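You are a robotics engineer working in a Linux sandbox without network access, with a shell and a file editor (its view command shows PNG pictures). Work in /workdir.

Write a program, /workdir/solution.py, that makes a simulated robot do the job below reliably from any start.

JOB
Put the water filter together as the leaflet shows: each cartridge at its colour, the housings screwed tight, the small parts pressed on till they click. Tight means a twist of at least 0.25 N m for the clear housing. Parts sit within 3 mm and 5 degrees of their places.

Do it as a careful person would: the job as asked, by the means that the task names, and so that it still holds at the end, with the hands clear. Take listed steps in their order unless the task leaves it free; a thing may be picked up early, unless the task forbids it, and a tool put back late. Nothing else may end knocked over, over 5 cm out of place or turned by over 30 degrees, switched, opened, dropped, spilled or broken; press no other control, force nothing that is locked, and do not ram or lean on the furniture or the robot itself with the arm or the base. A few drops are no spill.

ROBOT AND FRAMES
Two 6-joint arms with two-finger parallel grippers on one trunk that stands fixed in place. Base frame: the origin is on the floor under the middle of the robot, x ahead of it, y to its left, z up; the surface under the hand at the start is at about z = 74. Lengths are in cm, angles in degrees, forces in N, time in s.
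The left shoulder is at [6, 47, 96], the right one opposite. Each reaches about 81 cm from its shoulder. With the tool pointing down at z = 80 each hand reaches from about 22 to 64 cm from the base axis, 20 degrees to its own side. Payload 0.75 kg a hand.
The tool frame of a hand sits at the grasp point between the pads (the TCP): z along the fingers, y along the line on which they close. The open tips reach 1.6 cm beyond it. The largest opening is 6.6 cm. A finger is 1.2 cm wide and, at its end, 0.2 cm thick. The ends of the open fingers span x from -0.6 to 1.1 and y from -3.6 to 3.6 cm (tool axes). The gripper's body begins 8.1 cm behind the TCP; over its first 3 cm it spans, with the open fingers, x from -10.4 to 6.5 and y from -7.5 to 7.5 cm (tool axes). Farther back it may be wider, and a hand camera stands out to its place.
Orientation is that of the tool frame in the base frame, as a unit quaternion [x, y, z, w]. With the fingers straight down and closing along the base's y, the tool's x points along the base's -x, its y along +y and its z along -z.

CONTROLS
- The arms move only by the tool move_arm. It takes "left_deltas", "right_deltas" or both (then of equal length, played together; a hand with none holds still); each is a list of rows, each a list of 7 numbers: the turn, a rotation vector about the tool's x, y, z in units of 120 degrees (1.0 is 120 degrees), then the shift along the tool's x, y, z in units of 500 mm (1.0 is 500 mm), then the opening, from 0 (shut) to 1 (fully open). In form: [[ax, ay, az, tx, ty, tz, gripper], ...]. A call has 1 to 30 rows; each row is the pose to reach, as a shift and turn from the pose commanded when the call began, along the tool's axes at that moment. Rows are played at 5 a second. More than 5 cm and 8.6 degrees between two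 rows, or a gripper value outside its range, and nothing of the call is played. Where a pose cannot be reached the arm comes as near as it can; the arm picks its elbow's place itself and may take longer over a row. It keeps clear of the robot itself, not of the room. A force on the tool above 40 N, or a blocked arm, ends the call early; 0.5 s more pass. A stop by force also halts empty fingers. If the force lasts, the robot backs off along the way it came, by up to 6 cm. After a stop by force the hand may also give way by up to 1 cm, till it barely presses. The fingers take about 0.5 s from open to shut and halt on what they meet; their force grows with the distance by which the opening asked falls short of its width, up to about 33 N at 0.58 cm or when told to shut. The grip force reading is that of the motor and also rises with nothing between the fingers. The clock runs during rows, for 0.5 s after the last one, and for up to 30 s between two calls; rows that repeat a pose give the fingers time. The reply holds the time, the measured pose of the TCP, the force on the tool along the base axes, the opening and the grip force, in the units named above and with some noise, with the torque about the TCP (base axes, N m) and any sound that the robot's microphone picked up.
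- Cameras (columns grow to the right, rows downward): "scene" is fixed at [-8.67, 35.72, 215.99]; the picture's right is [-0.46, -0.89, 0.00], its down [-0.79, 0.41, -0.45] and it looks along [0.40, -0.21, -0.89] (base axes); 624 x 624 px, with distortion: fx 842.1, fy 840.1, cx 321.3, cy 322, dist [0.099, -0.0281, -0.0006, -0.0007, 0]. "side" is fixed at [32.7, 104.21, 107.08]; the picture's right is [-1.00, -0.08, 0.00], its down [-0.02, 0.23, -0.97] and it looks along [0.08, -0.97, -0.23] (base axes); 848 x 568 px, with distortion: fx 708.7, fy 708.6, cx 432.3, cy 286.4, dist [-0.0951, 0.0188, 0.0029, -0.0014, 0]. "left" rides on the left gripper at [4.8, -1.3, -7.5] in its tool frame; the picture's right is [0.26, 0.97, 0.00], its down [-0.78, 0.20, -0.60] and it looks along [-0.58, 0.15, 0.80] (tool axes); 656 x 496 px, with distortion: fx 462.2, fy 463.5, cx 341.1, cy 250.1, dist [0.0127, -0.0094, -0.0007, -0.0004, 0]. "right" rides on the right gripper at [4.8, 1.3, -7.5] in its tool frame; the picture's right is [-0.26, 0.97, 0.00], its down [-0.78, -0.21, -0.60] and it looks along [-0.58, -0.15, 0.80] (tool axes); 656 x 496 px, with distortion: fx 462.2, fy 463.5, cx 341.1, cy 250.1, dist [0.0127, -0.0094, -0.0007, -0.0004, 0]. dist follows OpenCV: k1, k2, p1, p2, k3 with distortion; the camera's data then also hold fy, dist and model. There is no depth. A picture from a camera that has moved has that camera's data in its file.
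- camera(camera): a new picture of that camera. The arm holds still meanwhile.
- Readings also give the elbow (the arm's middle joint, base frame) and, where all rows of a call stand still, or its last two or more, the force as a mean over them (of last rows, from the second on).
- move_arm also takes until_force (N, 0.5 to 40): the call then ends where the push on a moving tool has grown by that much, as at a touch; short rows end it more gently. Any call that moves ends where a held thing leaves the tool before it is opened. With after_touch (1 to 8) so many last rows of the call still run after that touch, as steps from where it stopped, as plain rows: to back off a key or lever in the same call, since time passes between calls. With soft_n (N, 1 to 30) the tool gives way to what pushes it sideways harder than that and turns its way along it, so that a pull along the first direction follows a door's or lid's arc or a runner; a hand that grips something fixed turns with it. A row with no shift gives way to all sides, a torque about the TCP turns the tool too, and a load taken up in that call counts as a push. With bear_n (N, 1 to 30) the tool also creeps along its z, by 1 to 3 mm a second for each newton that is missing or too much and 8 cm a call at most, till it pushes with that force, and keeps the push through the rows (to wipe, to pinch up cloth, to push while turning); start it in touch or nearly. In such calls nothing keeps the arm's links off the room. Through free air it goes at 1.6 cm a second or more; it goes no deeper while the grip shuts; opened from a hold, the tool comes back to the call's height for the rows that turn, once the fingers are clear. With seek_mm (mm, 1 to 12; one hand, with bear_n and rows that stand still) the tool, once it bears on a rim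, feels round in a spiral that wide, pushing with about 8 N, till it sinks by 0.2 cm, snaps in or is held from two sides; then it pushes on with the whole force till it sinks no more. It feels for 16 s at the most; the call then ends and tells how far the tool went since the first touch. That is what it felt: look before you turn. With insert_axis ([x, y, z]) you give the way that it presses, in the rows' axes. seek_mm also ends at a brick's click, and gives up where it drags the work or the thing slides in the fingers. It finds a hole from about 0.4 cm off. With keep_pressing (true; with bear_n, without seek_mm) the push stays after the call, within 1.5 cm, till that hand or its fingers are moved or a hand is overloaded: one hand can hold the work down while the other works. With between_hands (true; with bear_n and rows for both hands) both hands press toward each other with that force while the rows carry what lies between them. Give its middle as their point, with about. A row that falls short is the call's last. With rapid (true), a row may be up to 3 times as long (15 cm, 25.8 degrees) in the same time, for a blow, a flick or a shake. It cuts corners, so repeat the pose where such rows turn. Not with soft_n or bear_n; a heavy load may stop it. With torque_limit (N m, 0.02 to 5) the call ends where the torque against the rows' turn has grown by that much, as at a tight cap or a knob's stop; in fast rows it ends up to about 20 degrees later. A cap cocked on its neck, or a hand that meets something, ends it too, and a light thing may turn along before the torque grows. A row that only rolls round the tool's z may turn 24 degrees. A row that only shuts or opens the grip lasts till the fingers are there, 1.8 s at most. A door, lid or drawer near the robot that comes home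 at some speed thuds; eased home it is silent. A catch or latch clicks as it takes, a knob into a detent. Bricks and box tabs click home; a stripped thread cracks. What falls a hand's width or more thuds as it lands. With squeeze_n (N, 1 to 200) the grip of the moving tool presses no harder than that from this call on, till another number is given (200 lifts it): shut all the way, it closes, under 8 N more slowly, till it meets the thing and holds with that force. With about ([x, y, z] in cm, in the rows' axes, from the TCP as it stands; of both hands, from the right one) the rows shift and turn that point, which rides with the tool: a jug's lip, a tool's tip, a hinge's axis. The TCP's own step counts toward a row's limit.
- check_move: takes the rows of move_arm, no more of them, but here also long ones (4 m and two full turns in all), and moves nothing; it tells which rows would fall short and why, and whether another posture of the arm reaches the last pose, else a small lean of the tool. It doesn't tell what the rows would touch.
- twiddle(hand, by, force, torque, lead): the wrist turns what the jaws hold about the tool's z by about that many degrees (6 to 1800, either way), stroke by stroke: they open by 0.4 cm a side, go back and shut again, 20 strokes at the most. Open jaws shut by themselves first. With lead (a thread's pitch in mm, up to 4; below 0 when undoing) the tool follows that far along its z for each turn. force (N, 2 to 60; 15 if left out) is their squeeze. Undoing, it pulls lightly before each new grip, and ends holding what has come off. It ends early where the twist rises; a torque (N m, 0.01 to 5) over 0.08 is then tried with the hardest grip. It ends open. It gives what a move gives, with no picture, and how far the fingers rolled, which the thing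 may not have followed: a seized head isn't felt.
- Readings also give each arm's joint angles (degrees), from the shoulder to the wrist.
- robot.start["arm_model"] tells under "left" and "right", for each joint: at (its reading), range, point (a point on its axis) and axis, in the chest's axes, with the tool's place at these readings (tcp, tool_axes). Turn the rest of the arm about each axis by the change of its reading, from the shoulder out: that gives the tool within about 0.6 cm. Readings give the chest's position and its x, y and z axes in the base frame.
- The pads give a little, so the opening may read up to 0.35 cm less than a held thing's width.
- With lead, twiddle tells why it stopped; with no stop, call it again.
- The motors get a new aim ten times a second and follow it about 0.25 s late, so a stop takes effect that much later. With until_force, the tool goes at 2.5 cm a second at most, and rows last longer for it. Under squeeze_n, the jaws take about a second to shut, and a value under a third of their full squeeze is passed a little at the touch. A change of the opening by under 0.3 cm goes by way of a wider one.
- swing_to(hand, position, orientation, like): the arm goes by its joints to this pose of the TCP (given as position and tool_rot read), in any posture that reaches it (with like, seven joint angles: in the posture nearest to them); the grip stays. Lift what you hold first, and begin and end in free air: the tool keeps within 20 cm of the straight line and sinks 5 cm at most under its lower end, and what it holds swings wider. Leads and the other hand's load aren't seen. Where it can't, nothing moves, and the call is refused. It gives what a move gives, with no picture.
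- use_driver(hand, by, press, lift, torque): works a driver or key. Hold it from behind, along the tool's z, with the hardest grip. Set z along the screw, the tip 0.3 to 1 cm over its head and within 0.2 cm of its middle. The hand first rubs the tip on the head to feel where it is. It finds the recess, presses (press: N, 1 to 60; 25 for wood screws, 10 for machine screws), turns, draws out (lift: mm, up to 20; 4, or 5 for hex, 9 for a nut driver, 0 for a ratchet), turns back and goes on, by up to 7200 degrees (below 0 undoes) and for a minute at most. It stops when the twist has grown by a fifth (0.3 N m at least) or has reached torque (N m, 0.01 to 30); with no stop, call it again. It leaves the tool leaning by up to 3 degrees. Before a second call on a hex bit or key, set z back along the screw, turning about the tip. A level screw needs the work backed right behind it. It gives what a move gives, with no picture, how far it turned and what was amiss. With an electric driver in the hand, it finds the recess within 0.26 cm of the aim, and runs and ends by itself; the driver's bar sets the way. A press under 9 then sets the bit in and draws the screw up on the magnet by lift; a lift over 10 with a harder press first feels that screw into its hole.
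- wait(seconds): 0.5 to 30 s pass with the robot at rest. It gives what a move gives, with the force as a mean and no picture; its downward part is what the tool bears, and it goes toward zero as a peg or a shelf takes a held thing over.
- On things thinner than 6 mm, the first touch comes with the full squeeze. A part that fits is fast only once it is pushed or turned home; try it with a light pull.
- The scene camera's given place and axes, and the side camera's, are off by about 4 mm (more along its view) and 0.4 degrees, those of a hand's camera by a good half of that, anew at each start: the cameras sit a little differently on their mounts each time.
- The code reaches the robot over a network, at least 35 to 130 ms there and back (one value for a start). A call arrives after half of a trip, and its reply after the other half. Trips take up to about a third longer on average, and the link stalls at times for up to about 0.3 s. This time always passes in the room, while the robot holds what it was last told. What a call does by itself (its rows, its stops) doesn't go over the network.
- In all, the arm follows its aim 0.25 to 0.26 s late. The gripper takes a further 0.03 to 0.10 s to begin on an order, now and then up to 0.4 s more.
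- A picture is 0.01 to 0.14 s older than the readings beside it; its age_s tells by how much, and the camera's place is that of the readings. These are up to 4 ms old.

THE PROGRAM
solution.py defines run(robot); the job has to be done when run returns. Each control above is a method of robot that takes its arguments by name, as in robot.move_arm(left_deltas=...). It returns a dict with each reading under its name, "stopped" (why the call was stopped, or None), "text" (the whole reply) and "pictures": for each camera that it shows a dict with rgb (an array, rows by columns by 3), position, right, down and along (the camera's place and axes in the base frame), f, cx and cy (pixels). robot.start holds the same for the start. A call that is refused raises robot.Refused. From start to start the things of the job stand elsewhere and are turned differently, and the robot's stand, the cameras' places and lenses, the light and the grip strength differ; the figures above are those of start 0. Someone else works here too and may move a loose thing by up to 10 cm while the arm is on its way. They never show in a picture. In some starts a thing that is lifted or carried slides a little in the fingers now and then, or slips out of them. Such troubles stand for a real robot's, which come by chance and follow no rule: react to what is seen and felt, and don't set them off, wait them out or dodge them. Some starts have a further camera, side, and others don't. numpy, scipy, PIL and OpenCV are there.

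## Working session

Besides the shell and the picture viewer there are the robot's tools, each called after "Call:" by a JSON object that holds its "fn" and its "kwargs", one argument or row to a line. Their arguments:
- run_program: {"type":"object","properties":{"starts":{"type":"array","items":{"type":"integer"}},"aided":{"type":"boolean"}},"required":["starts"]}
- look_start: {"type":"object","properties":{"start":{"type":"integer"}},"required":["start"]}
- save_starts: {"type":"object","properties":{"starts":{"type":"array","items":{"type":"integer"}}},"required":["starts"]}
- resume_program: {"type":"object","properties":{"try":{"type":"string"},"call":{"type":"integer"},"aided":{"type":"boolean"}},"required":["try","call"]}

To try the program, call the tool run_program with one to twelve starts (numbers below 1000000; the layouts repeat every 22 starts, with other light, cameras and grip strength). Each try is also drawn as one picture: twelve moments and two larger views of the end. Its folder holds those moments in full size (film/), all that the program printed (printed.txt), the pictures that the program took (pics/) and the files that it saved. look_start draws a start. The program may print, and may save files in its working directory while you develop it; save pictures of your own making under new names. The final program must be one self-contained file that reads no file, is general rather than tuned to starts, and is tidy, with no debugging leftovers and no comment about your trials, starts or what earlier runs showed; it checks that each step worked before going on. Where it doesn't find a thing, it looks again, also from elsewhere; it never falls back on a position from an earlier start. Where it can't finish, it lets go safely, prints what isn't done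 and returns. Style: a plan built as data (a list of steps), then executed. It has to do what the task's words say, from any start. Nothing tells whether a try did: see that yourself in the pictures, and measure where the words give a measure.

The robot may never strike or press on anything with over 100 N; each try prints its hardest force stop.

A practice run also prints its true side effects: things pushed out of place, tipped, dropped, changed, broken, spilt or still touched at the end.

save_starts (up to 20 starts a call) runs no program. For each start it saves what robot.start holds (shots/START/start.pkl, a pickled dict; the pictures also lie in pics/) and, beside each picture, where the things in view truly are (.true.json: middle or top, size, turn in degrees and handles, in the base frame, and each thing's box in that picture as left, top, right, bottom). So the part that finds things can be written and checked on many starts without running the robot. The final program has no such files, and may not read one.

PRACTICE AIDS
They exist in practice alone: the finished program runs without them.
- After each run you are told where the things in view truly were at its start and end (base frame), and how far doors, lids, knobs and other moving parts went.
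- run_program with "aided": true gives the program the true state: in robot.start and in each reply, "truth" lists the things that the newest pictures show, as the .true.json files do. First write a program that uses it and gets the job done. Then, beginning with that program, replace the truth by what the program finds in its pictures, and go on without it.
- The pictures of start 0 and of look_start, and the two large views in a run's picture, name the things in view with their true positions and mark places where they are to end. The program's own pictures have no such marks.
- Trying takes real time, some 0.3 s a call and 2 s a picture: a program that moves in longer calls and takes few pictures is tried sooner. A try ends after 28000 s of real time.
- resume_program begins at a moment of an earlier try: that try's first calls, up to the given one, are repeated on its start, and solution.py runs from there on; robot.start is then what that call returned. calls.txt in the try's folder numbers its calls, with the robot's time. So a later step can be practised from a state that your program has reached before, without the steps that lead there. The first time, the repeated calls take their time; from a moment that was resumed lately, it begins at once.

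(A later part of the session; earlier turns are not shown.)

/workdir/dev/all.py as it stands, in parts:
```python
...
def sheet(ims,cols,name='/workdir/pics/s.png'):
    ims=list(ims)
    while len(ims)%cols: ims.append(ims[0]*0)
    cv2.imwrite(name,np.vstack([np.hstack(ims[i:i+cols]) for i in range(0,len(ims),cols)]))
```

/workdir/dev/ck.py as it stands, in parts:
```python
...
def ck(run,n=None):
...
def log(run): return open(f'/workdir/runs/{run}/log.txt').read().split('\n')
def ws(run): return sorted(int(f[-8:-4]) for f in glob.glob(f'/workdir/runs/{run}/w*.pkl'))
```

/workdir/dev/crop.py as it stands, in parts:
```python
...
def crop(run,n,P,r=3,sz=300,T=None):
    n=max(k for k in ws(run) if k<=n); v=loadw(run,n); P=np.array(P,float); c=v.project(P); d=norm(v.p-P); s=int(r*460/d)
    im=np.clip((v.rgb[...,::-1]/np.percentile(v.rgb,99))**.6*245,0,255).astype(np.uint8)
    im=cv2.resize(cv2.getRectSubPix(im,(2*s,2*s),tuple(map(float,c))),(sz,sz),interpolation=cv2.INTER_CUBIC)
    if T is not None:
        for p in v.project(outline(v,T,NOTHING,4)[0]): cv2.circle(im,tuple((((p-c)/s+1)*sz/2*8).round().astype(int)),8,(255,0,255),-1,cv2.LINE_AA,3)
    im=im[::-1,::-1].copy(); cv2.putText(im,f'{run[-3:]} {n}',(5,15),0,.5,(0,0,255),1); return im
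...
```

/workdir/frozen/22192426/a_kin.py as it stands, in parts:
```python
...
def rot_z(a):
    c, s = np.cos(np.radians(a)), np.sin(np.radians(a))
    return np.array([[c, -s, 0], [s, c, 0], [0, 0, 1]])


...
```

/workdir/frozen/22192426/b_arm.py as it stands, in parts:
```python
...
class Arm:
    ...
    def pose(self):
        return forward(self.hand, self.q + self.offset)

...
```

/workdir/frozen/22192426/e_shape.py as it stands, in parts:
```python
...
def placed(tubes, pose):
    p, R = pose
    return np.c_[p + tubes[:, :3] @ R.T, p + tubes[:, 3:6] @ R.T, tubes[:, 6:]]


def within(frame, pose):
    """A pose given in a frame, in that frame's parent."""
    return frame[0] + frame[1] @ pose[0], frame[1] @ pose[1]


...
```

```bash
cd /workdir && cat dev/ck.py; cat /tmp/t6.py; cat /tmp/t8.py; cat dev/launch.sh; cat dev/build.py
```

```text
import sys,glob,re; sys.path.insert(0,'/workdir/dev')
import all as A
from all import *
def ck(run,n=None):
    d=glob.glob(f'/workdir/runs/{run}')[0]; ns=sorted(int(f.split('_')[-1][:-4]) for f in glob.glob(d+'/ck_*.pkl')); k=max(x for x in ns if n is None or x<=n)
    class U(pickle.Unpickler):
        def persistent_load(s,i): return None
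    f=U(open(f'{d}/ck_{k}.pkl','rb')).load()[0]
    for p in f.room.parts:
        p.shape=SHAPES[p.kind]
        if not hasattr(p,'strayed'): p.strayed=False; p.missed_at=[]; p.snags=0.
    return f
def log(run): return open(f'/workdir/runs/{run}/log.txt').read().split('\n')
def ws(run): return sorted(int(f[-8:-4]) for f in glob.glob(f'/workdir/runs/{run}/w*.pkl'))
from ck import *
L=[]; A.note=lambda *a:L.append(a)
def loc(run,n,name,pose,strayed=False,cnt=2):
    W=ws(run); views=[loadw(run,k) for k in [k for k in W if k<=n][-cnt:]]
    f=ck(run,n); part=min([p for p in f.room.parts if p.name==name and not p.seat],key=lambda p:norm(p.pose[0]-pose[0]) if p.pose else 50); part.pose=pose; part.strayed=strayed
    L.clear(); t=time.time(); ok=f.locate(part,views,1.5)
    print(run,n,ok,part.pose[0],part.pose[1][:,2],round(bearing(part.pose[1][:,0])),[np.round(x,2).tolist() for a in L for x in a[1:] if isinstance(x,(float,np.floating))],round(time.time()-t,1)); return f,part
I=np.eye(3); a=np.array
loc('030_start90',87,'red seal',(a([58.2,-3.45,78.82]),rot_y(2.7)))
loc('030_start104',939,'green elbow',(a([42.67,-34.25,74.]),rot_z(-90)))
loc('030_start106',814,'green elbow',(a([62.47,-37.4,74.08]),rot_z(-50)))
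for n in (965,981,1005): loc('030_start91',n,'black knob',(a([36.55,2.5,73.79]),I),True)
loc('030_start91',971,'black knob',upside_down(SHAPES['knob'],(a([36.55,2.5,73.79]),I)),True)
loc('030_start91',1195,'black knob',(a([36.66,-5.23,73.79]),I))
loc('030_start91',1191,'black knob',(a([36.66,-5.23,73.79]),I),cnt=1)
loc('030_start91',1373,'black knob',(a([27.53,-11.24,73.79]),I),True)
loc('030_start91',1403,'black knob',(a([27.53,-11.24,73.79]),I),True)
loc('030_start91',1384,'black knob',upside_down(SHAPES['knob'],(a([27.45,-11.2,73.85]),I)),True,3)
from ck import *
TR={110:1,116:-1,117:-12,118:-1,120:0,123:1,125:0,127:1,111:2,124:1}
SP=np.arange(-180,180,2)
def scan(part,pose,views,others):
    body=np.vstack([others,placed(part.shape[:-5],pose)]); E=[];C=[]; sh=np.zeros((1,3))
    for s in SP:
        T=placed(part.shape[-5:],(pose[0],pose[1]@rot_z(s)))
        E.append([edge_scores(v,T,body,sh,2.0)[0] for v in views]); C.append([colour_scores(v,T,body,sh,COLOURS['chrome'])[0] for v in views])
    return np.array(E),np.array(C)
for run in sorted(glob.glob('runs/03[02]_start*'))[int(sys.argv[1])::2]:
    run=run[5:]; L=log(run); W=ws(run); P=None
    for l in L:
        w=l.split()
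        if 'pick chrome' in l: P=np.array(re.findall(r'-?\d+\.\d+',l)[:3],float); first=True
        if ('locate chrome' in l) or 'seated chrome' in l:
            n=int(l[:4]); ns=[k for k in W if k<=n][-2 if first or 'seated' in l else -3:]; views=[loadw(run,k) for k in ns]
            f=ck(run,n); part=[p for p in f.room.parts if p.kind=='spout'][0]; others=f.room.tubes([part]); first=False; yb=0
            if 'seated' in l: Q=within(f.room.base,(np.r_[POSTS['spout'],0],np.eye(3)))[0]; yb=bearing(f.room.base[1][:,0])
            else: Q=P=P+np.array(re.findall(r'-?\d+\.\d+',l)[:3],float)
            b=copy.copy(part); b.shape=part.shape[:5]
            pose=best_near(b,[(Q,rot_z(yb))],views,others,.6)[1]
            pose,share=fit_shape(b.shape,pose,views,others,[.3,.3,.14,.01,.01,.01],(10,6,4,3,2))
            t=time.time(); E,C=scan(part,pose,views,others); o=''
            for s in (E.mean(1),((np.maximum(E,0)+.1)*C).mean(1)):
                k=s.argmax(); far=np.abs(wrap(SP-SP[k]))>7; j=np.where(far,s,0).argmax(); o+=f' | {SP[k]:4d} {s[k]:.2f} next {SP[j]:4d} {s[j]:.2f}'
            k=E.mean(1).argmax(); p2,sh=fit_shape(part.shape,(pose[0],pose[1]@rot_z(SP[k])),views,others,[.3,.3,.14,.01,.01,3],(4,3,2))
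            print(run,'seated' if 'seated' in l else 'locate',n,len(ns),o,f'fit {wrap(bearing(p2[1][:,0])-yb):.1f} {sh:.2f}',TR.get(int(run[9:]),'') if 'seated' in l else '',round(time.time()-t,1),flush=True)
#!/bin/bash
# usage: launch.sh 'arguments of go'   -- freezes the sources and writes a development solution.py
d=/workdir/frozen/$(date +%d%H%M%S); mkdir -p $d; cp /workdir/src/*.py $d
cat > /workdir/solution.py <<F
import sys,os; os.environ['SRC']='$d'; sys.path.insert(0,'/workdir/dev')
import live
def run(robot): live.go(robot,$1)
F
# joins the sources into one file, without the development calls
import ast,glob,sys,builtins,symtable
text=''.join(open(f).read() for f in sorted(glob.glob('/workdir/src/*.py')))
drop=set()
for n in ast.walk(ast.parse(text)):
    if isinstance(n,ast.Expr) and any(isinstance(c,ast.Call) and getattr(c.func,'id','') in('note','shot') for c in ast.walk(n)):
        drop|=set(range(n.lineno-1,n.end_lineno))
lines=[l for k,l in enumerate(text.split('\n')) if k not in drop]; text='\n'.join(lines)
top=symtable.symtable(text,'s','exec'); known={s.get_name() for s in top.get_symbols() if s.is_assigned() or s.is_imported() or s.is_namespace()}|set(dir(builtins)); used=set()
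def walk(t):
    for s in t.get_symbols():
        if s.is_global() and s.is_referenced():
            used.add(s.get_name())
            if s.get_name() not in known: print('UNDEFINED',s.get_name(),t.get_name())
    for c in t.get_children(): walk(c)
walk(top); print('unused:',known-used-set(dir(builtins))-{'run'})
tree=ast.parse(text); attrs={n.attr for n in ast.walk(tree) if isinstance(n,ast.Attribute)}
print('unused methods:',[f.name for c in tree.body if isinstance(c,ast.ClassDef) for f in c.body if isinstance(f,ast.FunctionDef) and f.name not in attrs and f.name[0]!='_'])
for k,l in enumerate(lines):
    if len(l)>120: print('long',k+1,l[:60])
out=sys.argv[1] if len(sys.argv)>1 else '/workdir/solution.py'; open(out,'w').write(text); print(len(lines),'lines ->',out)
```

```bash
cd /workdir && cat dev/crop.py dev/wv.py; sed -n 1,80p dev/all.py; grep -n "chrome" runs/032_start117/log.txt runs/032_start118/log.txt
```

```text
from ck import *
def crop(run,n,P,r=3,sz=300,T=None):
    n=max(k for k in ws(run) if k<=n); v=loadw(run,n); P=np.array(P,float); c=v.project(P); d=norm(v.p-P); s=int(r*460/d)
    im=np.clip((v.rgb[...,::-1]/np.percentile(v.rgb,99))**.6*245,0,255).astype(np.uint8)
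    im=cv2.resize(cv2.getRectSubPix(im,(2*s,2*s),tuple(map(float,c))),(sz,sz),interpolation=cv2.INTER_CUBIC)
    if T is not None:
        for p in v.project(outline(v,T,NOTHING,4)[0]): cv2.circle(im,tuple((((p-c)/s+1)*sz/2*8).round().astype(int)),8,(255,0,255),-1,cv2.LINE_AA,3)
    im=im[::-1,::-1].copy(); cv2.putText(im,f'{run[-3:]} {n}',(5,15),0,.5,(0,0,255),1); return im
if __name__=='__main__':
  ims=[crop('030_start106',n,P) for n,P in ((812,(62.5,-37.4,75.5)),(814,(62.5,-37.4,75.5)),(826,(62.5,-37.4,75.5)),(850,(30.3,5.8,75.5)),(866,(30.3,5.8,75.5)),(888,(51.3,1.4,79.2)),(890,(51.3,1.4,79.2)))]
  ims+=[crop('030_start104',n,P) for n,P in ((939,(42.7,-34.5,75.5)),(951,(42.7,-34.5,75.5)),(977,(53,6.2,79.2)))]
  for s in (106,104,92):
    L=log(f'030_start{s}'); k=[i for i,l in enumerate(L) if 'pick yellow' in l][0]; P=np.array(re.findall(r'-?\d+\.\d+',L[k])[:3],float)+[0,0,1]
    ims+=[crop(f'030_start{s}',int(l.split()[0]),P,2.5) for l in L[k:k+8] if 'locate yellow' in l][:2]
  sheet(ims,4,'/workdir/pics/s.png')
# usage: wv.py run cols scale n...  raw views of a run as one sheet (the last one up to n)
import sys,pickle,cv2,glob,numpy as np
run,cols,sc=sys.argv[1],int(sys.argv[2]),float(sys.argv[3]); ims=[]; N=sorted(int(f[-8:-4]) for f in glob.glob(f'/workdir/runs/{run}/w*.pkl'))
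for n in sys.argv[4:]:
    n=max(k for k in N if k<=int(n)); d=pickle.load(open(f'/workdir/runs/{run}/w{n:04d}.pkl','rb')); im=cv2.imdecode(d['png'],1)[::-1,::-1,::-1]
    im=np.clip((im/np.percentile(im,99))**.7*245,0,255).astype(np.uint8)
    im=cv2.resize(im,(int(656*sc),int(496*sc)),interpolation=cv2.INTER_AREA); cv2.putText(im,str(n),(5,15),0,.5,(0,0,255),1); ims.append(im)
while len(ims)%cols: ims.append(ims[0]*0)
cv2.imwrite('/workdir/pics/s.png',np.vstack([np.hstack(ims[i:i+cols]) for i in range(0,len(ims),cols)]))
# development only: loads the source parts into this module
import glob as _g, pickle, time, sys, json, types, os
_SRC=os.environ.get('SRC','/workdir/src')
def note(*a): pass
def shot(*a): pass
for _f in sorted(_g.glob(_SRC+'/*.py')): exec(compile(open(_f).read(),_f,'exec'))
np.set_printoptions(precision=2,suppress=True,linewidth=220)
def bright(v,g=.75): return np.clip((v.rgb/np.asarray(v.white))**g*235,0,255).astype(np.uint8)[...,::-1].copy()
def loadw(run,n):
    d=pickle.load(open(_g.glob(f'/workdir/runs/{run}*/w{n:04d}.pkl')[0],'rb')); v=View.__new__(View); v.__dict__.update(d); v.rgb=cv2.imdecode(d['png'],1)
    hid=np.zeros(v.rgb.shape[:2],np.uint8); p,R=v.tool
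    for side in (-1,1):
        for a,b in itertools.pairwise(finger_corners(v.opening,side)): cv2.fillConvexPoly(hid,cv2.convexHull(v.project(p+np.linspace(a,b,5).reshape(-1,3)@R.T).round().astype(np.int32)),1)
    v.clear=1-cv2.dilate(hid,np.ones((7,7),np.uint8)).astype(np.float32); return v
def over(v,Ts,text=''):
    im=bright(v)
    for T in Ts:
        for p in v.project(outline(v,T,np.vstack(Ts),6)[0]): cv2.circle(im,tuple((p*8).round().astype(int)),8,(255,0,255),-1,cv2.LINE_AA,3)
    im=im[::-1,::-1].copy(); cv2.putText(im,text,(5,20),0,.6,(0,255,255),2); return im
def sheet(ims,cols,name='/workdir/pics/s.png'):
    ims=list(ims)
    while len(ims)%cols: ims.append(ims[0]*0)
    cv2.imwrite(name,np.vstack([np.hstack(ims[i:i+cols]) for i in range(0,len(ims),cols)]))
runs/032_start117/log.txt:17:  40 found chrome spout 0.30 ([48.10 -46.82 74.05] [0.00 0.00 1.00] -105.00)
runs/032_start117/log.txt:464:== checkpoint 1063 t=1700.0 real=2418 ('spout', 'chrome', (13.5, 3.0), 0) mem=309 cpu=144
runs/032_start117/log.txt:465:== checkpoint 1063 t=1700.0 real=2418 ('spout', 'chrome', (13.5, 3.0), 0) mem=309 cpu=144
runs/032_start117/log.txt:466:1063 pick chrome spout [48.10 -46.82 74.05] right 5.40 41 80 0.95 True
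runs/032_start117/log.txt:467:1067 locate chrome spout [-0.15 -0.02 -0.06] [0.00 0.00 -2.40] 0.53 0.34 1.00
runs/032_start117/log.txt:469:1071 locate chrome spout [0.04 -0.02 0.09] [0.00 -0.00 8.50] 0.51 0.46 0.58
runs/032_start117/log.txt:481:1095 seated chrome spout [0.01 0.04 -0.05] [0.00 0.00 -0.07] 0.61 0.47
runs/032_start118/log.txt:17:  40 found chrome spout 0.28 ([51.27 -31.25 73.86] [0.00 0.00 1.00] 75.00)
runs/032_start118/log.txt:437:== checkpoint 998 t=1567.7 real=2238 ('spout', 'chrome', (13.5, 3.0), 0) mem=309 cpu=121
runs/032_start118/log.txt:438:== checkpoint 998 t=1567.7 real=2239 ('spout', 'chrome', (13.5, 3.0), 0) mem=309 cpu=121
runs/032_start118/log.txt:439: 998 pick chrome spout [51.27 -31.25 73.86] right 5.40 41 270 7.06 False
runs/032_start118/log.txt:440:1002 locate chrome spout [0.37 0.42 -0.12] [-0.00 -0.00 -6.76] 0.54 0.31 1.00
runs/032_start118/log.txt:442:1006 locate chrome spout [0.02 0.02 0.02] [-0.00 0.00 7.32] 0.51 0.40 0.54
runs/032_start118/log.txt:451:1024 pick chrome spout [36.57 -4.77 73.86] right 5.40 48 110 1.17 True
runs/032_start118/log.txt:452:1028 locate chrome spout [0.13 0.05 0.02] [-0.00 -0.00 9.31] 0.62 0.39 1.00
runs/032_start118/log.txt:453:1029 pick chrome spout [36.70 -4.72 73.88] right 5.40 48 110 1.21 True
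runs/032_start118/log.txt:454:1032 locate chrome spout [-0.02 0.01 0.00] [0.00 0.00 0.50] 0.57 0.33 1.00
runs/032_start118/log.txt:456:1037 locate chrome spout [0.02 0.00 0.02] [0.00 0.00 0.13] 0.56 0.51 0.50
runs/032_start118/log.txt:480:1114 seated chrome spout [0.02 0.02 -0.09] [-0.00 0.00 1.18] 0.61 0.51
```

```bash
cd /workdir && cat > /tmp/c1.py <<'E'
from crop import *
ims=[]
TR={110:1,116:-1,117:-12,118:-1,120:0,123:1,125:0,127:1,111:2,124:1}
for s in (110,116,118,120,123,124):
    run=f'032_start{s}'; L=log(run); W=ws(run); l=[l for l in L if 'seated chrome' in l][-1]; n=int(l[:4]); f=ck(run,n)
    b=f.room.base; pose=within(b,(np.r_[POSTS['spout'],0],rot_z(TR[s])))
    for k in [k for k in W if k<=n][-2:]:
        ims.append(crop(run,k,pose[0]+pose[1]@[4.5,0,13],3,330,placed(SHAPES['spout'],pose)))
sheet(ims,4)
E
dev/py /tmp/c1.py
```

```text
(no output)
```

View /workdir/pics/s.png

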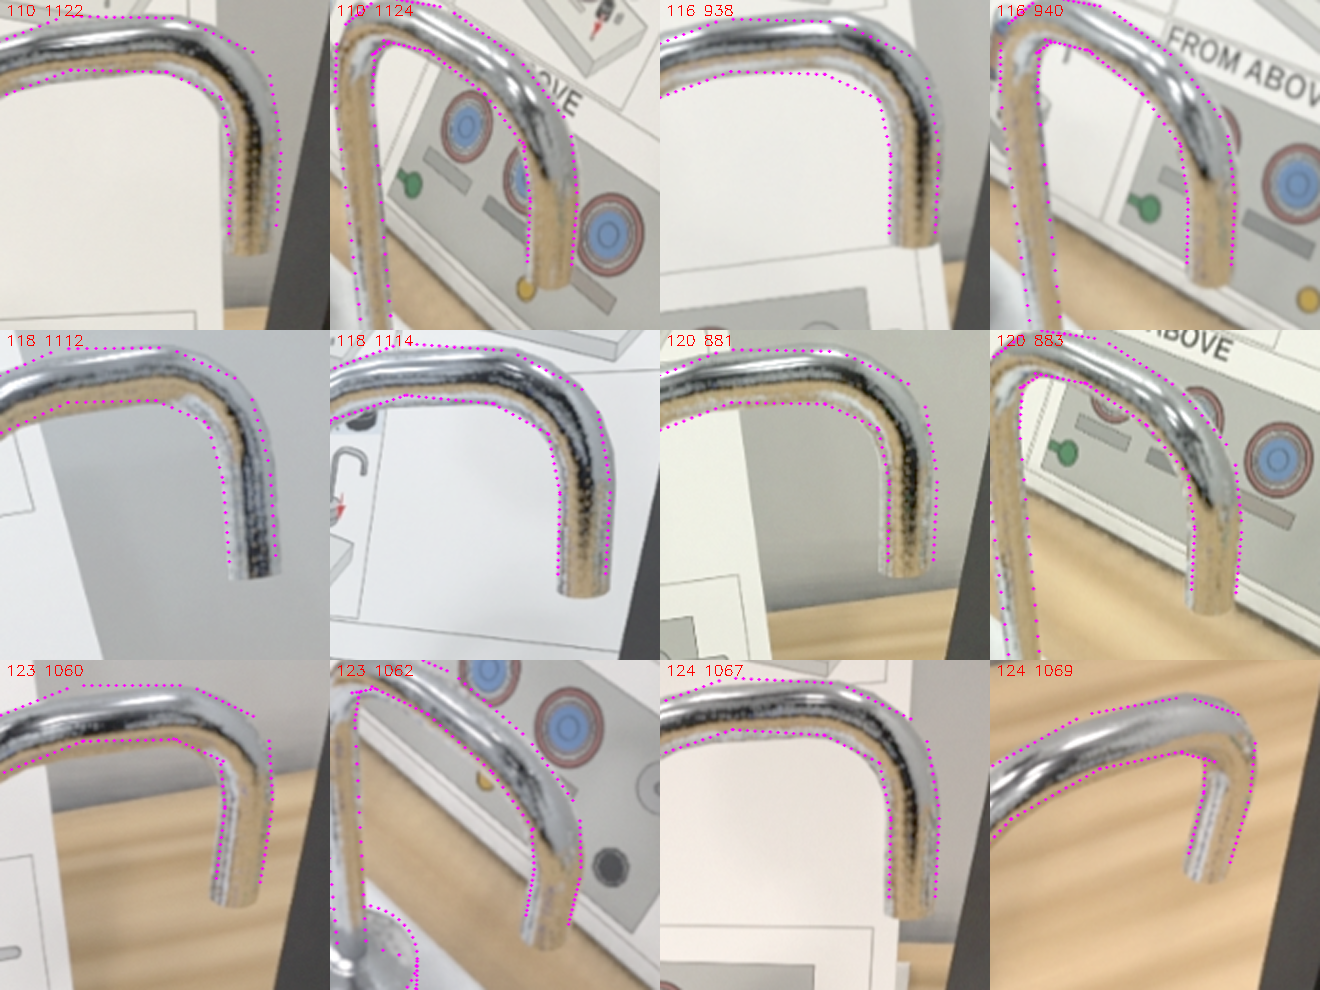

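```bash
cd /workdir && cat src/i_plan.py; cat src/c_view.py
```

```text
# ---------------------------------------------------------------- keeping clear

def box_gap(*beyond):
    """The distance from a box, given how far points lie beyond each pair of its faces."""
    return np.sqrt(sum(np.maximum(d, 0) ** 2 for d in beyond)) + np.minimum(functools.reduce(np.maximum, beyond), 0)


def tube_gap(points, tubes):
    axis, length = unit(tubes[:, 3:6] - tubes[:, :3]), norm(tubes[:, 3:6] - tubes[:, :3])
    along = points @ axis.T - (tubes[:, :3] * axis).sum(1)
    apart = (points ** 2).sum(1)[:, None] - 2 * points @ tubes[:, :3].T + (tubes[:, :3] ** 2).sum(1)
    radial = np.sqrt(np.maximum(apart - along ** 2, 0))
    return box_gap(radial - tubes[:, 6], np.abs(along - length / 2) - length / 2).min(initial=9)


def finger_gap(points, opening):
    """The least distance of points in the tool frame from the fingers."""
    x, y, z = points[(np.abs(points - [0, 0, -3]) < [6, 9.5, 8]).all(1)].T
    low, high, inner, outer = (np.interp(-z, -FINGER[:, 0], FINGER[:, k]) for k in range(1, 5))
    side = np.abs(y) - opening / 2
    return box_gap(np.maximum(low - x, x - high), np.maximum(inner - side, side - outer),
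                   np.maximum(z - FINGER[0, 0], FINGER[-1, 0] - z)).min(initial=9)


def body_gap(points, hand):
    """The least distance of points in the tool frame from the rail, the bracket, the wrist and the camera."""
    x, y, z = points[(np.abs(points - [-2, 0, -15]) < [13, 11, 12]).all(1)].T
    y = y if hand == "right" else -y
    return min(gap.min(initial=9) for gap in (
        box_gap(np.abs(x) - np.interp(np.abs(y), [3, 7.5], [3.3, 2.2]), np.abs(y) - 7.5, np.abs(z + 9.6) - 1.5),
        box_gap(np.abs(x + 7) - 4, np.abs(y) - 2.2, np.abs(z + 11.75) - 2.25),
        box_gap(np.hypot(x, y) - 3.5, np.abs(z + 16.5) - 7),
        np.sqrt((x - 5.4) ** 2 + (y - 1.45) ** 2 + np.maximum(z + 8.3, 0) ** 2 + np.minimum(z + 11, 0) ** 2) - 1.4))


BODY_CORNERS = np.array([(x, side * y, z) for side in (-1, 1) for x, y, z in (
    (6.6, 2.0, -7.4), (6.8, 2.0, -11), (2.2, 7.5, -8.1), (-2.2, 7.5, -8.1), (-11, 2.2, -9.5), (-11, 2.2, -14))])


def heights(p, R, opening):
    """The lowest point of the fingers and of the gripper's body, for a pose or for a stack of poses."""
    fingers = np.array([finger_corners(opening, side) for side in (-1, 1)]).reshape(-1, 3)
    return [p[..., 2] + (R[..., 2, :] @ corners.T).min(-1) for corners in (fingers, BODY_CORNERS)]


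def forearm(hand, q):
    points = chain(hand, q)[2]
    return np.array([[*points[2], *points[3], 3.5, 0, 0, 1]])


def clearance(arm, q, points, floor, opening, load):
    """How far the arm, with the tubes that it carries, is from the points and the table in this posture."""
    p, R = forward(arm.hand, q + arm.offset)
    local, carried = (points - p) @ R, placed(load, (p, R))
    near = local[norm(local) < 19]
    slope = norm(unit(carried[:, 3:6] - carried[:, :3])[:, :2])
    lowest = (np.minimum(carried[:, 2], carried[:, 5]) - carried[:, 6] * slope).min(initial=200)
    return min(finger_gap(near, opening), body_gap(local, arm.hand), tube_gap(near, load),
               tube_gap(points[points[:, 2] > floor + 8], forearm(arm.hand, q + arm.offset)),
               min(lowest, *heights(p, R, opening)) - floor)


def raised(arm, q, level, back=0):
    """A posture with the tool turned the same way, but back along its fingers and at this height at least;
    it is drawn in as far as need be."""
    p, R = forward(arm.hand, q + arm.offset)
    p = p - back * R[:, 2]
    inward = unit((shoulder(arm.hand) - p) * [1, 1, 0])
    poses = ((p + max(level - p[2], 0) * UP + drawn * inward, R) for drawn in range(24))
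    return next((found for found in itertools.starmap(arm.solve, poses) if found is not None), q)


def route(arm, goal, points, floor, load):
    """Joint readings that lead to the goal, as low as the things on the table allow."""
    def gaps(path):
        return np.array([clearance(arm, q, points, floor, arm.opening, load) for q in path])

    ends, best = np.minimum(gaps([arm.q, goal]), 3), (np.inf,)
    for level, back in itertools.product((0, 85, 90, 95, 101, 107, 113), (0, 7)):
        stops = [arm.q, raised(arm, arm.q, 0, back), raised(arm, arm.q, level, back),
                 raised(arm, goal, level, back), raised(arm, goal, 0, back), goal]
        legs = [(a, b) for a, b in itertools.pairwise(stops) if np.abs(b - a).max() > 0.05] or [(arm.q, goal)]
        fine = [q for a, b in legs for q in arm.arc(a, b, 2.0, 7.0)]
        steps = np.arange(1, len(fine) + 1)
        wanted = np.minimum(np.minimum(ends[0] + 0.4 * steps, ends[1] + 0.4 * steps[::-1]) - 0.5, 2.8)
        best = min(best, (max((wanted - gaps(fine)).max(), 0), level, legs), key=lambda item: item[0])
        if best[0] == 0:
            break
    if best[0] > 1.6:
        raise Trouble("there is no clear way")
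    return [q for a, b in best[2] for q in arm.arc(a, b) + [b]][:-1]


# ---------------------------------------------------------------- choosing grasps

# Ways to hold each part: the height on it, its width there, the spot of the pads (x, z), and a cost.
GRIPS = {"seal": [(0.19, 5.86, 0.35, 1.0, 0), (0.19, 5.86, 0.66, 1.45, 3)],
         "cartridge": [(5.2, 3.9, 0.3, 0.6, 0), (6.5, 3.9, 0.3, 1.1, 2)],
         "end cap": [(1.95, 1.74, 0.42, 1.25, 0), (1.0, 3.4, 0.3, 1.0, 4)],
         "housing": [(7.2, 5.56, 0.3, 0.6, 0), (8.5, 5.56, 0.3, 0.9, 1)],
         "drain cap": [(1.3, 1.94, 0.3, 1.0, 0), (1.7, 1.94, 0.42, 1.3, 1)],
         "elbow": [(1.8, 2.34, 0.3, 0.9, 0), (2.3, 2.34, 0.42, 1.25, 1)],
         "spout": [(5.4, 0.8, 0.3, 0.6, 0), (2.3, 3.6, 0.3, 0.9, 1), (9.0, 0.8, 0.3, 0.6, 5)],
         "knob": [(1.5, 2.92, 0.3, 0.9, 0)],
         "post": [(0.55, 0.9, 0.42, 1.25, 0)]}
TILTS = (0, 10, 18, 26, 34, 41, 48, 55, 61, 72, 90, 125, -50, -125)
SPINS = np.arange(0, 360, 10)
TO_PICK, TO_LEAVE = 2.4, 1.2  # how much wider than the part the fingers open
LIFT = 3.5  # how far a part goes straight up from the table
REGRASP = 5.0  # the cost of setting a part down and taking it anew


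class Hold:
    """One way to hold a kind of part: the tool's poses in the part's frame, one for each spin round its axis."""

    def __init__(self, kind, grip, tilt):
        self.height, self.width, x, z, cost = grip
        self.kind, self.pad, self.tilt = kind, np.array([x, 0, z]), tilt
        self.R = np.array([tool_rot(spin, tilt) for spin in SPINS])
        self.p = self.height * UP - self.R @ self.pad
        own = shell(SHAPES[kind], 0.3)
        wider = own[(norm(own[:, :2]) > self.width / 2 + 0.15)]
        self.cost = np.full(len(SPINS), cost + min(((tilt - 28) / 24) ** 2, 3.0))
        for k, (p, R) in enumerate(zip(self.p, self.R)):
            fingers = min(finger_gap((wider - p) @ R + [0, 0, back], opening)
                          for back, opening in ((0, self.width), (2, self.opening(TO_LEAVE)), (4, FULL_OPENING)))
            body = body_gap((own - p) @ R, "right")
            self.cost[k] += cramp(min(5 * fingers, body)) / 2

    def opening(self, more):
        return min(self.width + more, FULL_OPENING)

    def under(self, tool, pose):
        """How far the fingertips stand out under a seal in this pose, for the tool's pose or poses."""
        return np.maximum(pose[0][2] - heights(*tool, self.width)[0], 0) * (self.kind == "seal")

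    def letting_go(self, tool, pose):
        """The tool's pose or poses, raised till the fingertips are level with this pose of a seal."""
        return tool[0] + np.multiply.outer(self.under(tool, pose), UP), tool[1]


@functools.cache
def holds(kind):
    return [Hold(kind, grip, tilt) for grip in GRIPS[kind] for tilt in TILTS]


def cramp(gap):
    return 6 * max(1 - gap / 2.5, 0) ** 2 if gap > 0.25 else np.inf


def stand_costs(arm, hold, p, R, points, room, rise, more, enough=None, anywhere=False):
    """The cost of each of several tool poses at which a part is taken or left. The tool goes `rise` straight up
    with the part, and back along its fingers without it. Only the `enough` easiest poses that work are judged.
    With `anywhere`, the arm's reach is left out of account."""
    opening, floor = hold.opening(more), room.floor
    ground = np.where(beyond_base(room.base, p) < 0, room.base[0][2], floor)
    moves = [(p, opening), (p - 4 * R[:, :, 2], opening), (p + rise * UP, hold.width)]
    q = np.array([inverse(arm.hand, at, R) - arm.offset for at, _ in moves])
    tips, body = heights(p, R, opening)
    cost = np.where((tips > ground - 0.2) & (body > floor + 0.5), 0.0 if anywhere else strain(q).max(0), np.inf)
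    worked = 0
    for k in np.argsort(cost)[:np.isfinite(cost).sum()]:
        if worked == enough:
            cost[k] = np.inf
            continue
        above = points[points[:, 2] > min(tips[k], body[k] - 2.5) - 0.03]
        beside = above[:, 2] > max(tips[k] - 0.03, ground[k] + 0.01)
        link = NOTHING if anywhere else forearm(arm.hand, q[0, k] + arm.offset)
        gap = min(body[k] - floor, tube_gap(above[above[:, 2] > floor + 8], link))
        for at, width in moves:
            if gap > 0.25:
                local = (above - at[k]) @ R[k]
                gap = min(gap, 2.5 * finger_gap(local[beside], width), body_gap(local, arm.hand))
        cost[k] += cramp(gap)
        worked += gap > 1.8
    return cost


def nearby(points, pose):
    return points[norm((points - pose[0])[:, :2]) < 32]


def all_stands(arms, kind, room, pose, points, rise, more, leaving=False, every=False):
    """The costs of taking or leaving a part in this pose, by arm, hold and spin."""
    points, enough = nearby(points, pose), None if every or kind in POINTED else 2
    costs = np.full((len(arms), len(holds(kind)), len(SPINS)), np.inf)
    for (i, arm), (j, hold) in itertools.product(enumerate(arms), enumerate(holds(kind))):
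        if np.isfinite(hold.cost).any():
            tool = pose[0] + hold.p @ pose[1].T, pose[1] @ hold.R
            costs[i, j] = stand_costs(arm, hold, *(hold.letting_go(tool, pose) if leaving else tool),
                                      points, room, rise, more, enough)
    return costs


# ---------------------------------------------------------------- pictures

class View:
    """A picture, its lens and the pose of its camera."""

    def __init__(self, picture):
        self.rgb = picture["rgb"]
        self.focal = np.array([picture["f"], picture.get("fy", picture["f"])])
        self.centre = np.array([picture["cx"], picture["cy"]])
        self.dist = np.array(picture.get("dist", np.zeros(5)), float)
        self.p = np.array(picture["position"], float)
        u, _, vt = np.linalg.svd(np.array([picture["right"], picture["down"], picture["along"]]).T)
        self.R = u @ vt
        self.size = np.array(self.rgb.shape[1::-1])
        self.clear = np.ones(self.rgb.shape[:2], np.float32)  # 0 where the fingers hide the room
        self.white = np.full(3, np.percentile(self.rgb, 97))

    def project(self, points):
        c = (np.asarray(points) - self.p) @ self.R
        xy = np.clip(c[..., :2] / np.maximum(c[..., 2:], 0.05), -1.6, 1.6)
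        x, y, r = xy[..., 0], xy[..., 1], (xy ** 2).sum(-1)
        k1, k2, p1, p2, _ = self.dist
        s = 1 + k1 * r + k2 * r * r
        bent = np.stack([x * s + 2 * p1 * x * y + p2 * (r + 2 * x * x),
                         y * s + p1 * (r + 2 * y * y) + 2 * p2 * x * y], -1)
        return bent * self.focal + self.centre

    def slopes(self, pixels):
        K = np.array([[self.focal[0], 0, self.centre[0]], [0, self.focal[1], self.centre[1]], [0, 0, 1]])
        return cv2.undistortPoints(np.asarray(pixels, float).reshape(-1, 1, 2), K, self.dist).reshape(-1, 2)

    def sample(self, image, pixels):
        """The image's values at these pixels; zero outside it."""
        flat = np.asarray(pixels, np.float32).reshape(-1, 2)
        padded = np.resize(flat, (len(flat) // 500 + 1, 500, 2))
        values = cv2.remap(image, padded, None, cv2.INTER_LINEAR)
        return values.reshape(-1, *image.shape[2:])[:len(flat)].reshape(*pixels.shape[:-1], *image.shape[2:])

    def tones(self):
        """The picture with the white of the filter's base as 1."""
        return cv2.GaussianBlur((self.rgb / self.white).astype(np.float32), (0, 0), 0.7)

    def hues(self):
        """For each pixel the logarithms of red to green, of blue to green and of the brightness."""
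        r, g, b = np.log(self.tones + 0.02).transpose(2, 0, 1)
        return np.dstack([r - g, b - g, np.maximum(np.maximum(r, g), b)])

    def tints(self):
        return cv2.GaussianBlur(self.hues[..., :2] * 2.5, (0, 0), 0.8)

    def grain(self):
        """For each pixel how clear an edge runs through it, as a vector at twice the angle of its normal."""
        gx, gy = (cv2.Sobel(self.tones, cv2.CV_32F, k, 1 - k, scale=1 / 8) for k in (1, 0))
        xx, xy, yy = (gx * gx).sum(2), (gx * gy).sum(2), (gy * gy).sum(2)
        return np.dstack([xx - yy, 2 * xy]) * (self.clear / (xx + yy + 0.015 ** 2))[..., None]

    def likeness(self, colour, pixels=None):
        """How much like a colour (its hues from and to) the pixels are, from 0 to 1."""
        hues = self.hues if pixels is None else self.sample(self.hues, pixels)
        beyond = np.maximum(np.maximum(colour[0] - hues, hues - colour[1]), 0) / [0.05, 0.06, 0.2]
        return np.exp(-0.5 * (beyond ** 2).sum(-1)).astype(np.float32)

    def normals(self, points, tangents):
        """Pixels of points on edges, and the directions across those edges."""
        pixels = self.project(points)
        t = self.project(points + 0.01 * tangents) - pixels
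        return pixels, t[:, ::-1] * [1, -1] / (norm(t)[:, None] + 1e-9)

    def edges(self, pixels, across, reach, image, masked=True):
        """How far along `across` the best edge lies from each pixel, and how clear it is (0 to 1)."""
        steps = np.arange(-reach - 1.5, reach + 1.6, 0.5)
        spots = pixels[:, None] + across[:, None] * steps[:, None]
        profile = self.sample(image, spots)
        change = norm(profile[:, 4:] - profile[:, :-4])
        peak = (change[:, 1:-1] >= change[:, :-2]) & (change[:, 1:-1] > change[:, 2:])
        worth = peak * np.sqrt(change[:, 1:-1]) * np.exp(-0.7 * (steps[3:-3] / reach) ** 2)
        rows, best = np.arange(len(pixels)), worth.argmax(1)
        a, b, c = (change[rows, best + k] for k in range(3))
        found = steps[3:-3][best] + 0.25 * (a - c) / np.minimum(a - 2 * b + c, -1e-6) * peak[rows, best]
        seen = self.sample(self.clear if masked else np.ones_like(self.clear), spots).min(1) > 0.99
        return found, peak[rows, best] * seen * np.clip(b / 0.08 - 0.25, 0, 1)


def refine(misses, weights, x, home, spread, scale, rounds=3):
    """Robust least squares: the misses are in pixels; x stays within about `spread` of `home`."""
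    for _ in range(rounds):
        r = misses(x)
        J = np.array([(misses(x + 1e-3 * e) - r) / 1e-3 for e in np.eye(len(x))]).T
        w = weights / (1 + (r / scale) ** 2) ** 2
        information = J.T @ (J * w[:, None]) + np.diag(1 / spread ** 2)
        x = x - np.linalg.solve(information, J.T @ (w * r) + (x - home) / spread ** 2)
    return x, information
```

```bash
cd /workdir && cat src/j_ways.py; grep -n "def refine" -A16 src/*.py
```

```text
# ---------------------------------------------------------------- choosing ways

REST_AREAS = [(30, 5), (37, -5), (30, 24), (30, -24), (44, 46), (44, -30)]
LAST_RESORT = 45.0  # the cost of putting a part down on any free spot


def free_spots(room, step):
    """The spots of the table where a part may be put down, and how far they are from the nearest thing."""
    spots = room.open_table(step, 4.0)
    gap = cKDTree(room.points()[:, :2]).query(spots[:, :2])[0]
    free = (spots[:, 0] > 26) & (np.abs(spots[:, 1]) < 52) & (reach_to(spots) < 70) & (gap > 4.5)
    return spots[free], gap[free]


def rest_spots(room):
    """A free spot of the table in each of the areas where parts may be put down."""
    spots, gap = free_spots(room, 1.5)
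    worth = [np.minimum(gap, 10) - 0.3 * norm(spots[:, :2] - area) for area in REST_AREAS]
    return spots[np.unique(np.argmax(worth, 1))]


def round_about(points, kind, pose):
    """The points, less those on which a part in this pose sits."""
    return points[norm((points - pose[0])[:, :2]) > SHAPES[kind][:, 6].max() + 0.6]


def rise_from(kind):
    """How far a part goes straight up from its seat till it is clear."""
    return SEATS[kind].lip - SEATS[kind].leave + 1.5


def seat_stands(arms, room, step, points):
    pose = within(room.base, room.seat(step))
    return all_stands(arms, step.kind, room, pose, round_about(points, step.kind, pose), rise_from(step.kind),
                      TO_LEAVE, leaving=True)


def seat_cost(arms, room, step):
    """How hard it is for the best hand and hold to get at the seat of a step, loose parts aside."""
    return (seat_stands(arms, room, step, room.points(room.loose())) + [hold.cost for hold in holds(step.kind)]).min()


class Journey:
    """The cheapest way of a loose part to the seat of a step: straight there, or by way of rests on the table,
    where it changes hands, hold or direction. Without a step it goes to a rest that is out of the way."""

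    def __init__(self, arms, room, part, step=None, ignored=()):
        self.room, self.part, self.step, self.start = room, part, step, part.pose
        kind, points = part.kind, room.points([part, *ignored])
        stands = functools.partial(all_stands, arms, kind, room, points=points, rise=LIFT, more=TO_PICK)
        upness = part.pose[1][2, 2]
        turns = [part.pose[1]] * bool(abs(upness) < 0.85) + lying(kind) * bool(upness < -0.3)
        self.rests, taking, leaving = [], [], []
        for spot in rest_spots(room):
            for pose in [(spot, np.eye(3))] + [resting(part.shape, rot_z(yaw) @ R, spot, room.floor)
                                               for R in turns for yaw in range(0, 360, 45)]:
                costs = stands(pose)
                left = stands(pose, leaving=True) if kind == "seal" else costs
                for k in range(len(SPINS) if kind in POINTED and pose[0] is spot else 1):
                    self.rests.append((pose[0], rot_z(SPINS[k]) @ pose[1]))
                    taking.append(np.roll(costs, -k, -1))
                    leaving.append(np.roll(left, -k, -1))
        taking, leaving = np.array(taking), np.array(leaving)
        own = np.array([hold.cost for hold in holds(kind)]) + part.snags
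        straight = onward = self.any_spin(seat_stands(arms, room, step, points) if step else taking[0] + np.inf)
        for _ in range(4):
            self.values = REGRASP + (taking + own + onward).min((1, 2, 3)) if step else self.in_the_way()
            onward = np.minimum(straight, self.any_spin((leaving + self.values[:, None, None, None]).min(0)))
        self.rise = max(LIFT, rise_from(kind) * (beyond_base(room.base, part.pose[0]) < 0))
        costs = stands(part.pose, rise=self.rise) + own + onward
        i, j, self.spin = best = np.unravel_index(costs.argmin(), costs.shape)
        self.arm, self.hold, self.cost = arms[i], holds(kind)[j], costs[best]
        self.straight = straight[best] == onward[best]
        self.snag = np.zeros((*costs.shape[:2], 1))
        self.snag[i, j] = 2.0

    def any_spin(self, costs):
        """The costs with the spin left free where the part is round."""
        return costs if self.part.kind in POINTED else np.broadcast_to(costs.min(-1, keepdims=True), costs.shape)

    def in_the_way(self):
        spots = np.array([pose[0] for pose in self.rests])
        return (np.maximum(25 - beyond_base(self.room.base, spots), 0) / 3
                + np.maximum(18 - norm(spots - self.part.pose[0]), 0))

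    def grasp(self, back=0.0):
        """The tool's pose in which it takes the part, or that far back along its fingers."""
        p, R = within(self.part.pose, (self.hold.p[self.spin], self.hold.R[self.spin]))
        return p - back * R[:, 2], R

    def spoilt(self):
        """Whether the part has turned out to lie so that a new journey is needed."""
        part, q = self.part, self.arm.solve(*self.grasp())
        if q is None or differ(part.pose, self.start, 1.2, 9):
            return True
        points = round_about(self.room.points([part]), part.kind, part.pose)
        points = points[points[:, 2] > min(part.pose[0][2], middle(part.shape, part.pose)[2]) + 1]
        note('room to grasp', clearance(self.arm, q, points, 0, self.hold.opening(TO_PICK), NOTHING))
        return clearance(self.arm, q, points, 0, self.hold.opening(TO_PICK), NOTHING) < -0.05

    def next_stop(self, held, to_seat):
        """The pose to which the part goes from the hand, as it truly lies there, and whether that is its seat.
        If it has slid so far that it cannot be set down straight, it is let go leaning."""
        kind, points, best = self.part.kind, self.room.points(), (np.inf,)
        clear = cKDTree(points[:, :2]).query([pose[0][:2] for pose in self.rests])[0] > 3.5
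        round_ = kind not in POINTED

        def spun(pose, free):
            return [(pose[0], pose[1] @ rot_z(spin)) for spin in (SPINS if free else [0])]

        stops = [(np.minimum(value, 30), spun(pose, round_), False)
                 for value, pose, ok in zip(self.values, self.rests, clear) if ok]
        stops += [(LAST_RESORT + max(8 - gap, 0), spun((spot, np.eye(3)), True), False)
                  for spot, gap in zip(*free_spots(self.room, 4.0))]
        for spot, tilt in itertools.product(rest_spots(self.room), (0, 20, 35, 50)):
            leaning = [resting(self.part.shape, tool_rot(way, tilt) @ held[1], spot, spot[2]) for way in SPINS]
            stops.append((2 * LAST_RESORT - 20 * leaning[0][1][2, 2], leaning, False))
        if to_seat and self.step and self.hold.under(tool_for(ORIGIN, held), ORIGIN) < 1.0:
            stops.append((0, spun(within(self.room.base, self.room.seat(self.step)), round_), True))
        for value, poses, final in sorted(stops, key=lambda stop: stop[0]):
            if value >= best[0]:
                break
            tools = [np.array(stack) for stack in zip(*[tool_for(pose, held) for pose in poses])]
            p, R = self.hold.letting_go(tools, poses[0])
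            around = round_about(nearby(points, poses[0]), kind, poses[0])
            costs = value + stand_costs(self.arm, self.hold, p, R, around, self.room,
                                        rise_from(kind) if final else LIFT, TO_LEAVE, 6)
            best = min(best, (costs.min(), poses[costs.argmin()], final), key=lambda stop: stop[0])
        if best[0] == np.inf:
            raise Trouble(f"there is no place for the {self.part.name}")
        note('next stop', best[0], best[1][0], best[2])
        return best[1:]


def choose_journey(arms, room, parts, step):
    """The cheapest journey of one of the parts to the seat, or of another part that is in its way."""
    best = min((Journey(arms, room, part, step) for part in parts), key=lambda journey: journey.cost)
    if best.cost > 14:
        ends = np.array([best.part.pose[0], within(room.base, room.seat(step))[0]])
        near = sorted((part for part in room.loose() if part is not best.part),
                      key=lambda part: norm((ends - part.pose[0])[:, :2]).min() - part.shape[:, 5].max())[:4]
        if Journey(arms, room, best.part, step, near).cost < best.cost - 1.5 * REGRASP:
            for k, other in enumerate(near):
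                if Journey(arms, room, best.part, step, near[:k + 1]).cost < best.cost - 1.5 * REGRASP:
                    return Journey(arms, room, other)
    return best


def viewpoints(arm, mount, marks, room, others, count):
    """One or two postures from which the hand's camera sees the marks well, from different sides."""
    azimuth, tilt, far = np.array(list(itertools.product(SPINS, (0, 12, 24, 36), (17, 22, 28, 36)))).T
    R = np.array([tool_rot(*angles) for angles in zip(azimuth, tilt)])
    along = R @ mount[1][:, 2]
    eyes = marks.mean(0) - far[:, None] * along
    q = inverse(arm.hand, eyes - R @ mount[0], R) - arm.offset
    cost = strain(q) + far / 8 + tilt / 30 + np.abs(q[:, 5]) / 90
    usable, points = np.argsort(cost)[:min(np.isfinite(cost).sum(), 160)], room.points()
    points = points[norm(points - marks.mean(0)) < 45]
    for k in usable:
        high = points[points[:, 2] > eyes[k, 2] - 14]
        cost[k] += cramp(clearance(arm, q[k], high, room.floor, FULL_OPENING, NOTHING) - 1.5)
        cost[k] += 8 * hidden(marks, eyes[k], others).mean()
    if not np.isfinite(cost[usable]).any():
        raise Trouble("there is no place to look from")
    apart = np.degrees(np.arccos(np.clip(along[usable] @ along[usable].T, -1, 1)))
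    pairs = cost[usable] + cost[usable, None] + (count - 1) * np.maximum(38 - apart, 0) / 6
    chosen = usable[list(np.unravel_index(pairs.argmin(), pairs.shape))]
    return sorted(q[chosen], key=lambda posture: np.abs(posture - arm.q).sum())[:count]


def turning_range(arms, room, pose, points):
    """The arm and the hold that turn a housing best, and the directions of the tool between which they do."""
    costs = all_stands(arms, "housing", room, pose, round_about(points, "housing", pose), 0, TO_PICK, every=True)
    best = (np.inf,)
    for (i, arm), (j, hold) in itertools.product(enumerate(arms), enumerate(holds("housing"))):
        q = inverse(arm.hand, pose[0] + hold.p, hold.R)
        smooth = np.abs(np.roll(q, -1, 0) - q).max(1) < 28
        for first, count in itertools.product(np.flatnonzero(np.isfinite(costs[i, j])), range(2, 10)):
            spins = (first + np.arange(count + 1)) % len(SPINS)
            if smooth[spins[:-1]].all():
                best = min(best, (costs[i, j, spins].max() + hold.cost[first] / 2 + 24 / count,
                                  arm, hold, SPINS[first] + 10 * count, SPINS[first]), key=lambda way: way[0])
    if best[0] == np.inf:
        raise Trouble("no hand can turn the housing")
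    note('turning range', best[0], best[1].hand, best[2].height, best[2].tilt, best[3:])
    return best[1:]


# ---------------------------------------------------------------- moving the base
# Here spots and directions on the table are complex numbers. A need is a set of spots in the base's frame,
# each with a limit: one of them has to lie within its limit of a shoulder.

ALL_SEATS = [(np.array([complex(*at)]), np.array([limit]))
             for spots, limit in ((SOCKETS, 70.5), (POSTS.values(), 73.5)) for at in spots]
PULL_WAYS = np.arange(0, 360, 20)
DRAG, GYRATION = 19.0, 13.0  # the base's friction on the table, and how far from its middle that acts


def flat(p):
    return p[..., 0] + 1j * p[..., 1]


def wrist_need(arms, room, step):
    """The spots over which a wrist can be while its hand fits the part of a step."""
    pose, wrists = within(room.base, room.seat(step)), [np.full((1, 3), 500.0)]
    points = round_about(nearby(room.points(room.loose()), pose), step.kind, pose)
    for hold in holds(step.kind):
        if 0 <= hold.tilt < 60:
            p, R = pose[0] + hold.p @ pose[1].T, pose[1] @ hold.R
            costs = stand_costs(arms[0], hold, p, R, points, room, rise_from(step.kind), TO_LEAVE, anywhere=True)
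            wrists.append((p - TOOL_LENGTH * R[:, :, 2])[costs + hold.cost < 7])
    wrists = np.vstack(wrists)
    return (flat((wrists - room.base[0]) @ room.base[1]),
            np.sqrt(np.maximum(57.0 ** 2 - (wrists[:, 2] - shoulder("left")[2]) ** 2, 0)))


def too_far(needs, centre, facing):
    """By how much the needs are missed, for a pose or for many poses of the base."""
    shoulders = [np.asarray((flat(shoulder(hand)) - centre) / facing)[..., None] for hand in HANDS]
    misses = [np.min([(np.abs(spots - at) - limits).min(-1) for at in shoulders], 0) for spots, limits in needs]
    return np.sqrt((np.maximum(misses, 0) ** 2).sum(0))


def dragged(centre, facing, at, shift):
    """The base's pose once a point of it is drawn a little way over the table."""
    lever = facing * at
    turn = (shift * np.conj(lever)).imag / (GYRATION ** 2 + np.abs(lever) ** 2)
    return centre + shift - 1j * turn * lever, facing * np.exp(1j * turn)


class Pull:
    """The first of a few pulls on bare posts that slide the base, clear of what is fixed, to meet the needs."""

    def __init__(self, arms, room, needs):
        start, points = (flat(room.base[0]), flat(room.base[1][:, 0])), room.points(room.loose())
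        posts = [at for at in POSTS.values() if not any(part.seat and part.step.at == at for part in room.parts)]
        poses = [(room.base[0] + room.base[1] @ [*at, 0], np.eye(3)) for at in posts]
        grips = np.array([self.efforts(arms, room.base, pose[0]) + [hold.cost for hold in holds("post")]
                          + all_stands(arms, "post", room, pose, round_about(points, "post", pose), 0, TO_PICK,
                                       every=True) for pose in poses])
        grips = grips.reshape(-1, *grips.shape[2:])
        handles = np.repeat([complex(*at) for at in posts], len(PULL_WAYS))
        ways = np.tile(np.exp(1j * np.radians(PULL_WAYS)), len(posts))
        low = room.fixed[(room.fixed[:, 2] < room.base[0][2]) & (beyond_base(room.base, room.fixed) < 24)]
        low = np.unique(flat(low).round())
        self.missed, first = self.search(needs, start, handles, ways, grips.min((1, 2, 3)), low)
        choice, self.length = divmod(first, 10) if first >= 0 else (0, 0)
        i, j, spin = np.unravel_index(grips[choice].argmin(), grips.shape[1:])
        self.arm, self.hold, self.post = arms[i], holds("post")[j], posts[choice // len(PULL_WAYS)]
        self.way = heading(PULL_WAYS[choice % len(PULL_WAYS)])
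        self.bases = [room.base]  # the base's poses, cm by cm
        for _ in range(self.length):
            start = dragged(*start, handles[choice], ways[choice])
            self.bases.append((np.array([start[0].real, start[0].imag, room.base[0][2]]),
                               rot_z(np.angle(start[1], deg=True))))
        self.grasp = self.hold.p[spin], self.hold.R[spin]

    def tool(self, base, back=0.0):
        p, R = self.grasp
        return base[0] + base[1] @ [*self.post, 0] + p - back * R[:, 2], R

    @staticmethod
    def efforts(arms, base, post):
        """The costs of pulling at a post, by way, arm and spin: the pads slip along their faces,
        and an arm is weak across its reach."""
        ways = np.exp(1j * np.radians(PULL_WAYS))
        force = DRAG / np.hypot(1, (ways * np.conj(flat(post - base[0]))).imag / GYRATION)
        across = np.array([force * (ways * np.conj(flat(unit(post - shoulder(arm.hand))))).imag for arm in arms]).T
        slip = 10 * np.maximum(np.abs(np.cos(np.radians(PULL_WAYS[:, None] - SPINS))) - 0.55, 0)
        return slip[:, None, None] + 0.6 * np.maximum(np.abs(across) - 6, 0)[..., None, None] ** 2

    @staticmethod
    def search(needs, start, handles, ways, costs, low):
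        """A beam search: what the best run of pulls leaves missed, and its first pull as 10 * choice + length."""
        def gap(centre, facing):
            local = (low - centre[..., None]) / facing[..., None]
            return np.maximum(np.abs(local.real) - BASE_SIZE[0] / 2, np.abs(local.imag) - BASE_SIZE[1] / 2).min(-1)

        centre, facing, spent, first = np.array(start[:1]), np.array(start[1:]), np.zeros(1), np.full(1, -1)
        least, best = min(gap(centre, facing)[0] - 0.05, 0.6), (too_far(needs, *start), too_far(needs, *start), -1)
        for _ in range(5):
            pose, cost, found = (centre[:, None], facing[:, None]), spent[:, None] + 0.15 + 0.06 * costs, []
            for length in range(1, 7):
                pose = dragged(*pose, handles, ways)
                cost = np.where(gap(*pose) > least, cost + 0.02, np.inf)
                code = np.where(first[:, None] < 0, 10 * np.arange(len(ways)) + length, first[:, None])
                found.append((*pose, cost, code, too_far(needs, *pose)))
            centre, facing, spent, first, missed = (np.ravel(column) for column in zip(*found))
            order = np.argsort(missed + spent)
            cells = np.c_[centre.real / 1.5, centre.imag / 1.5, np.angle(facing, deg=True) / 3][order].round()
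            keep = order[np.sort(np.unique(cells, axis=0, return_index=True)[1])[:30]]
            best = min(best, (missed[keep[0]] + spent[keep[0]], missed[keep[0]], first[keep[0]]))
            centre, facing, spent, first = centre[keep], facing[keep], spent[keep], first[keep]
        return best[1:]
src/c_view.py:90:def refine(misses, weights, x, home, spread, scale, rounds=3):
src/c_view.py-91-    """Robust least squares: the misses are in pixels; x stays within about `spread` of `home`."""
src/c_view.py-92-    for _ in range(rounds):
src/c_view.py-93-        r = misses(x)
src/c_view.py-94-        J = np.array([(misses(x + 1e-3 * e) - r) / 1e-3 for e in np.eye(len(x))]).T
src/c_view.py-95-        w = weights / (1 + (r / scale) ** 2) ** 2
src/c_view.py-96-        information = J.T @ (J * w[:, None]) + np.diag(1 / spread ** 2)
src/c_view.py-97-        x = x - np.linalg.solve(information, J.T @ (w * r) + (x - home) / spread ** 2)
src/c_view.py-98-    return x, information
```

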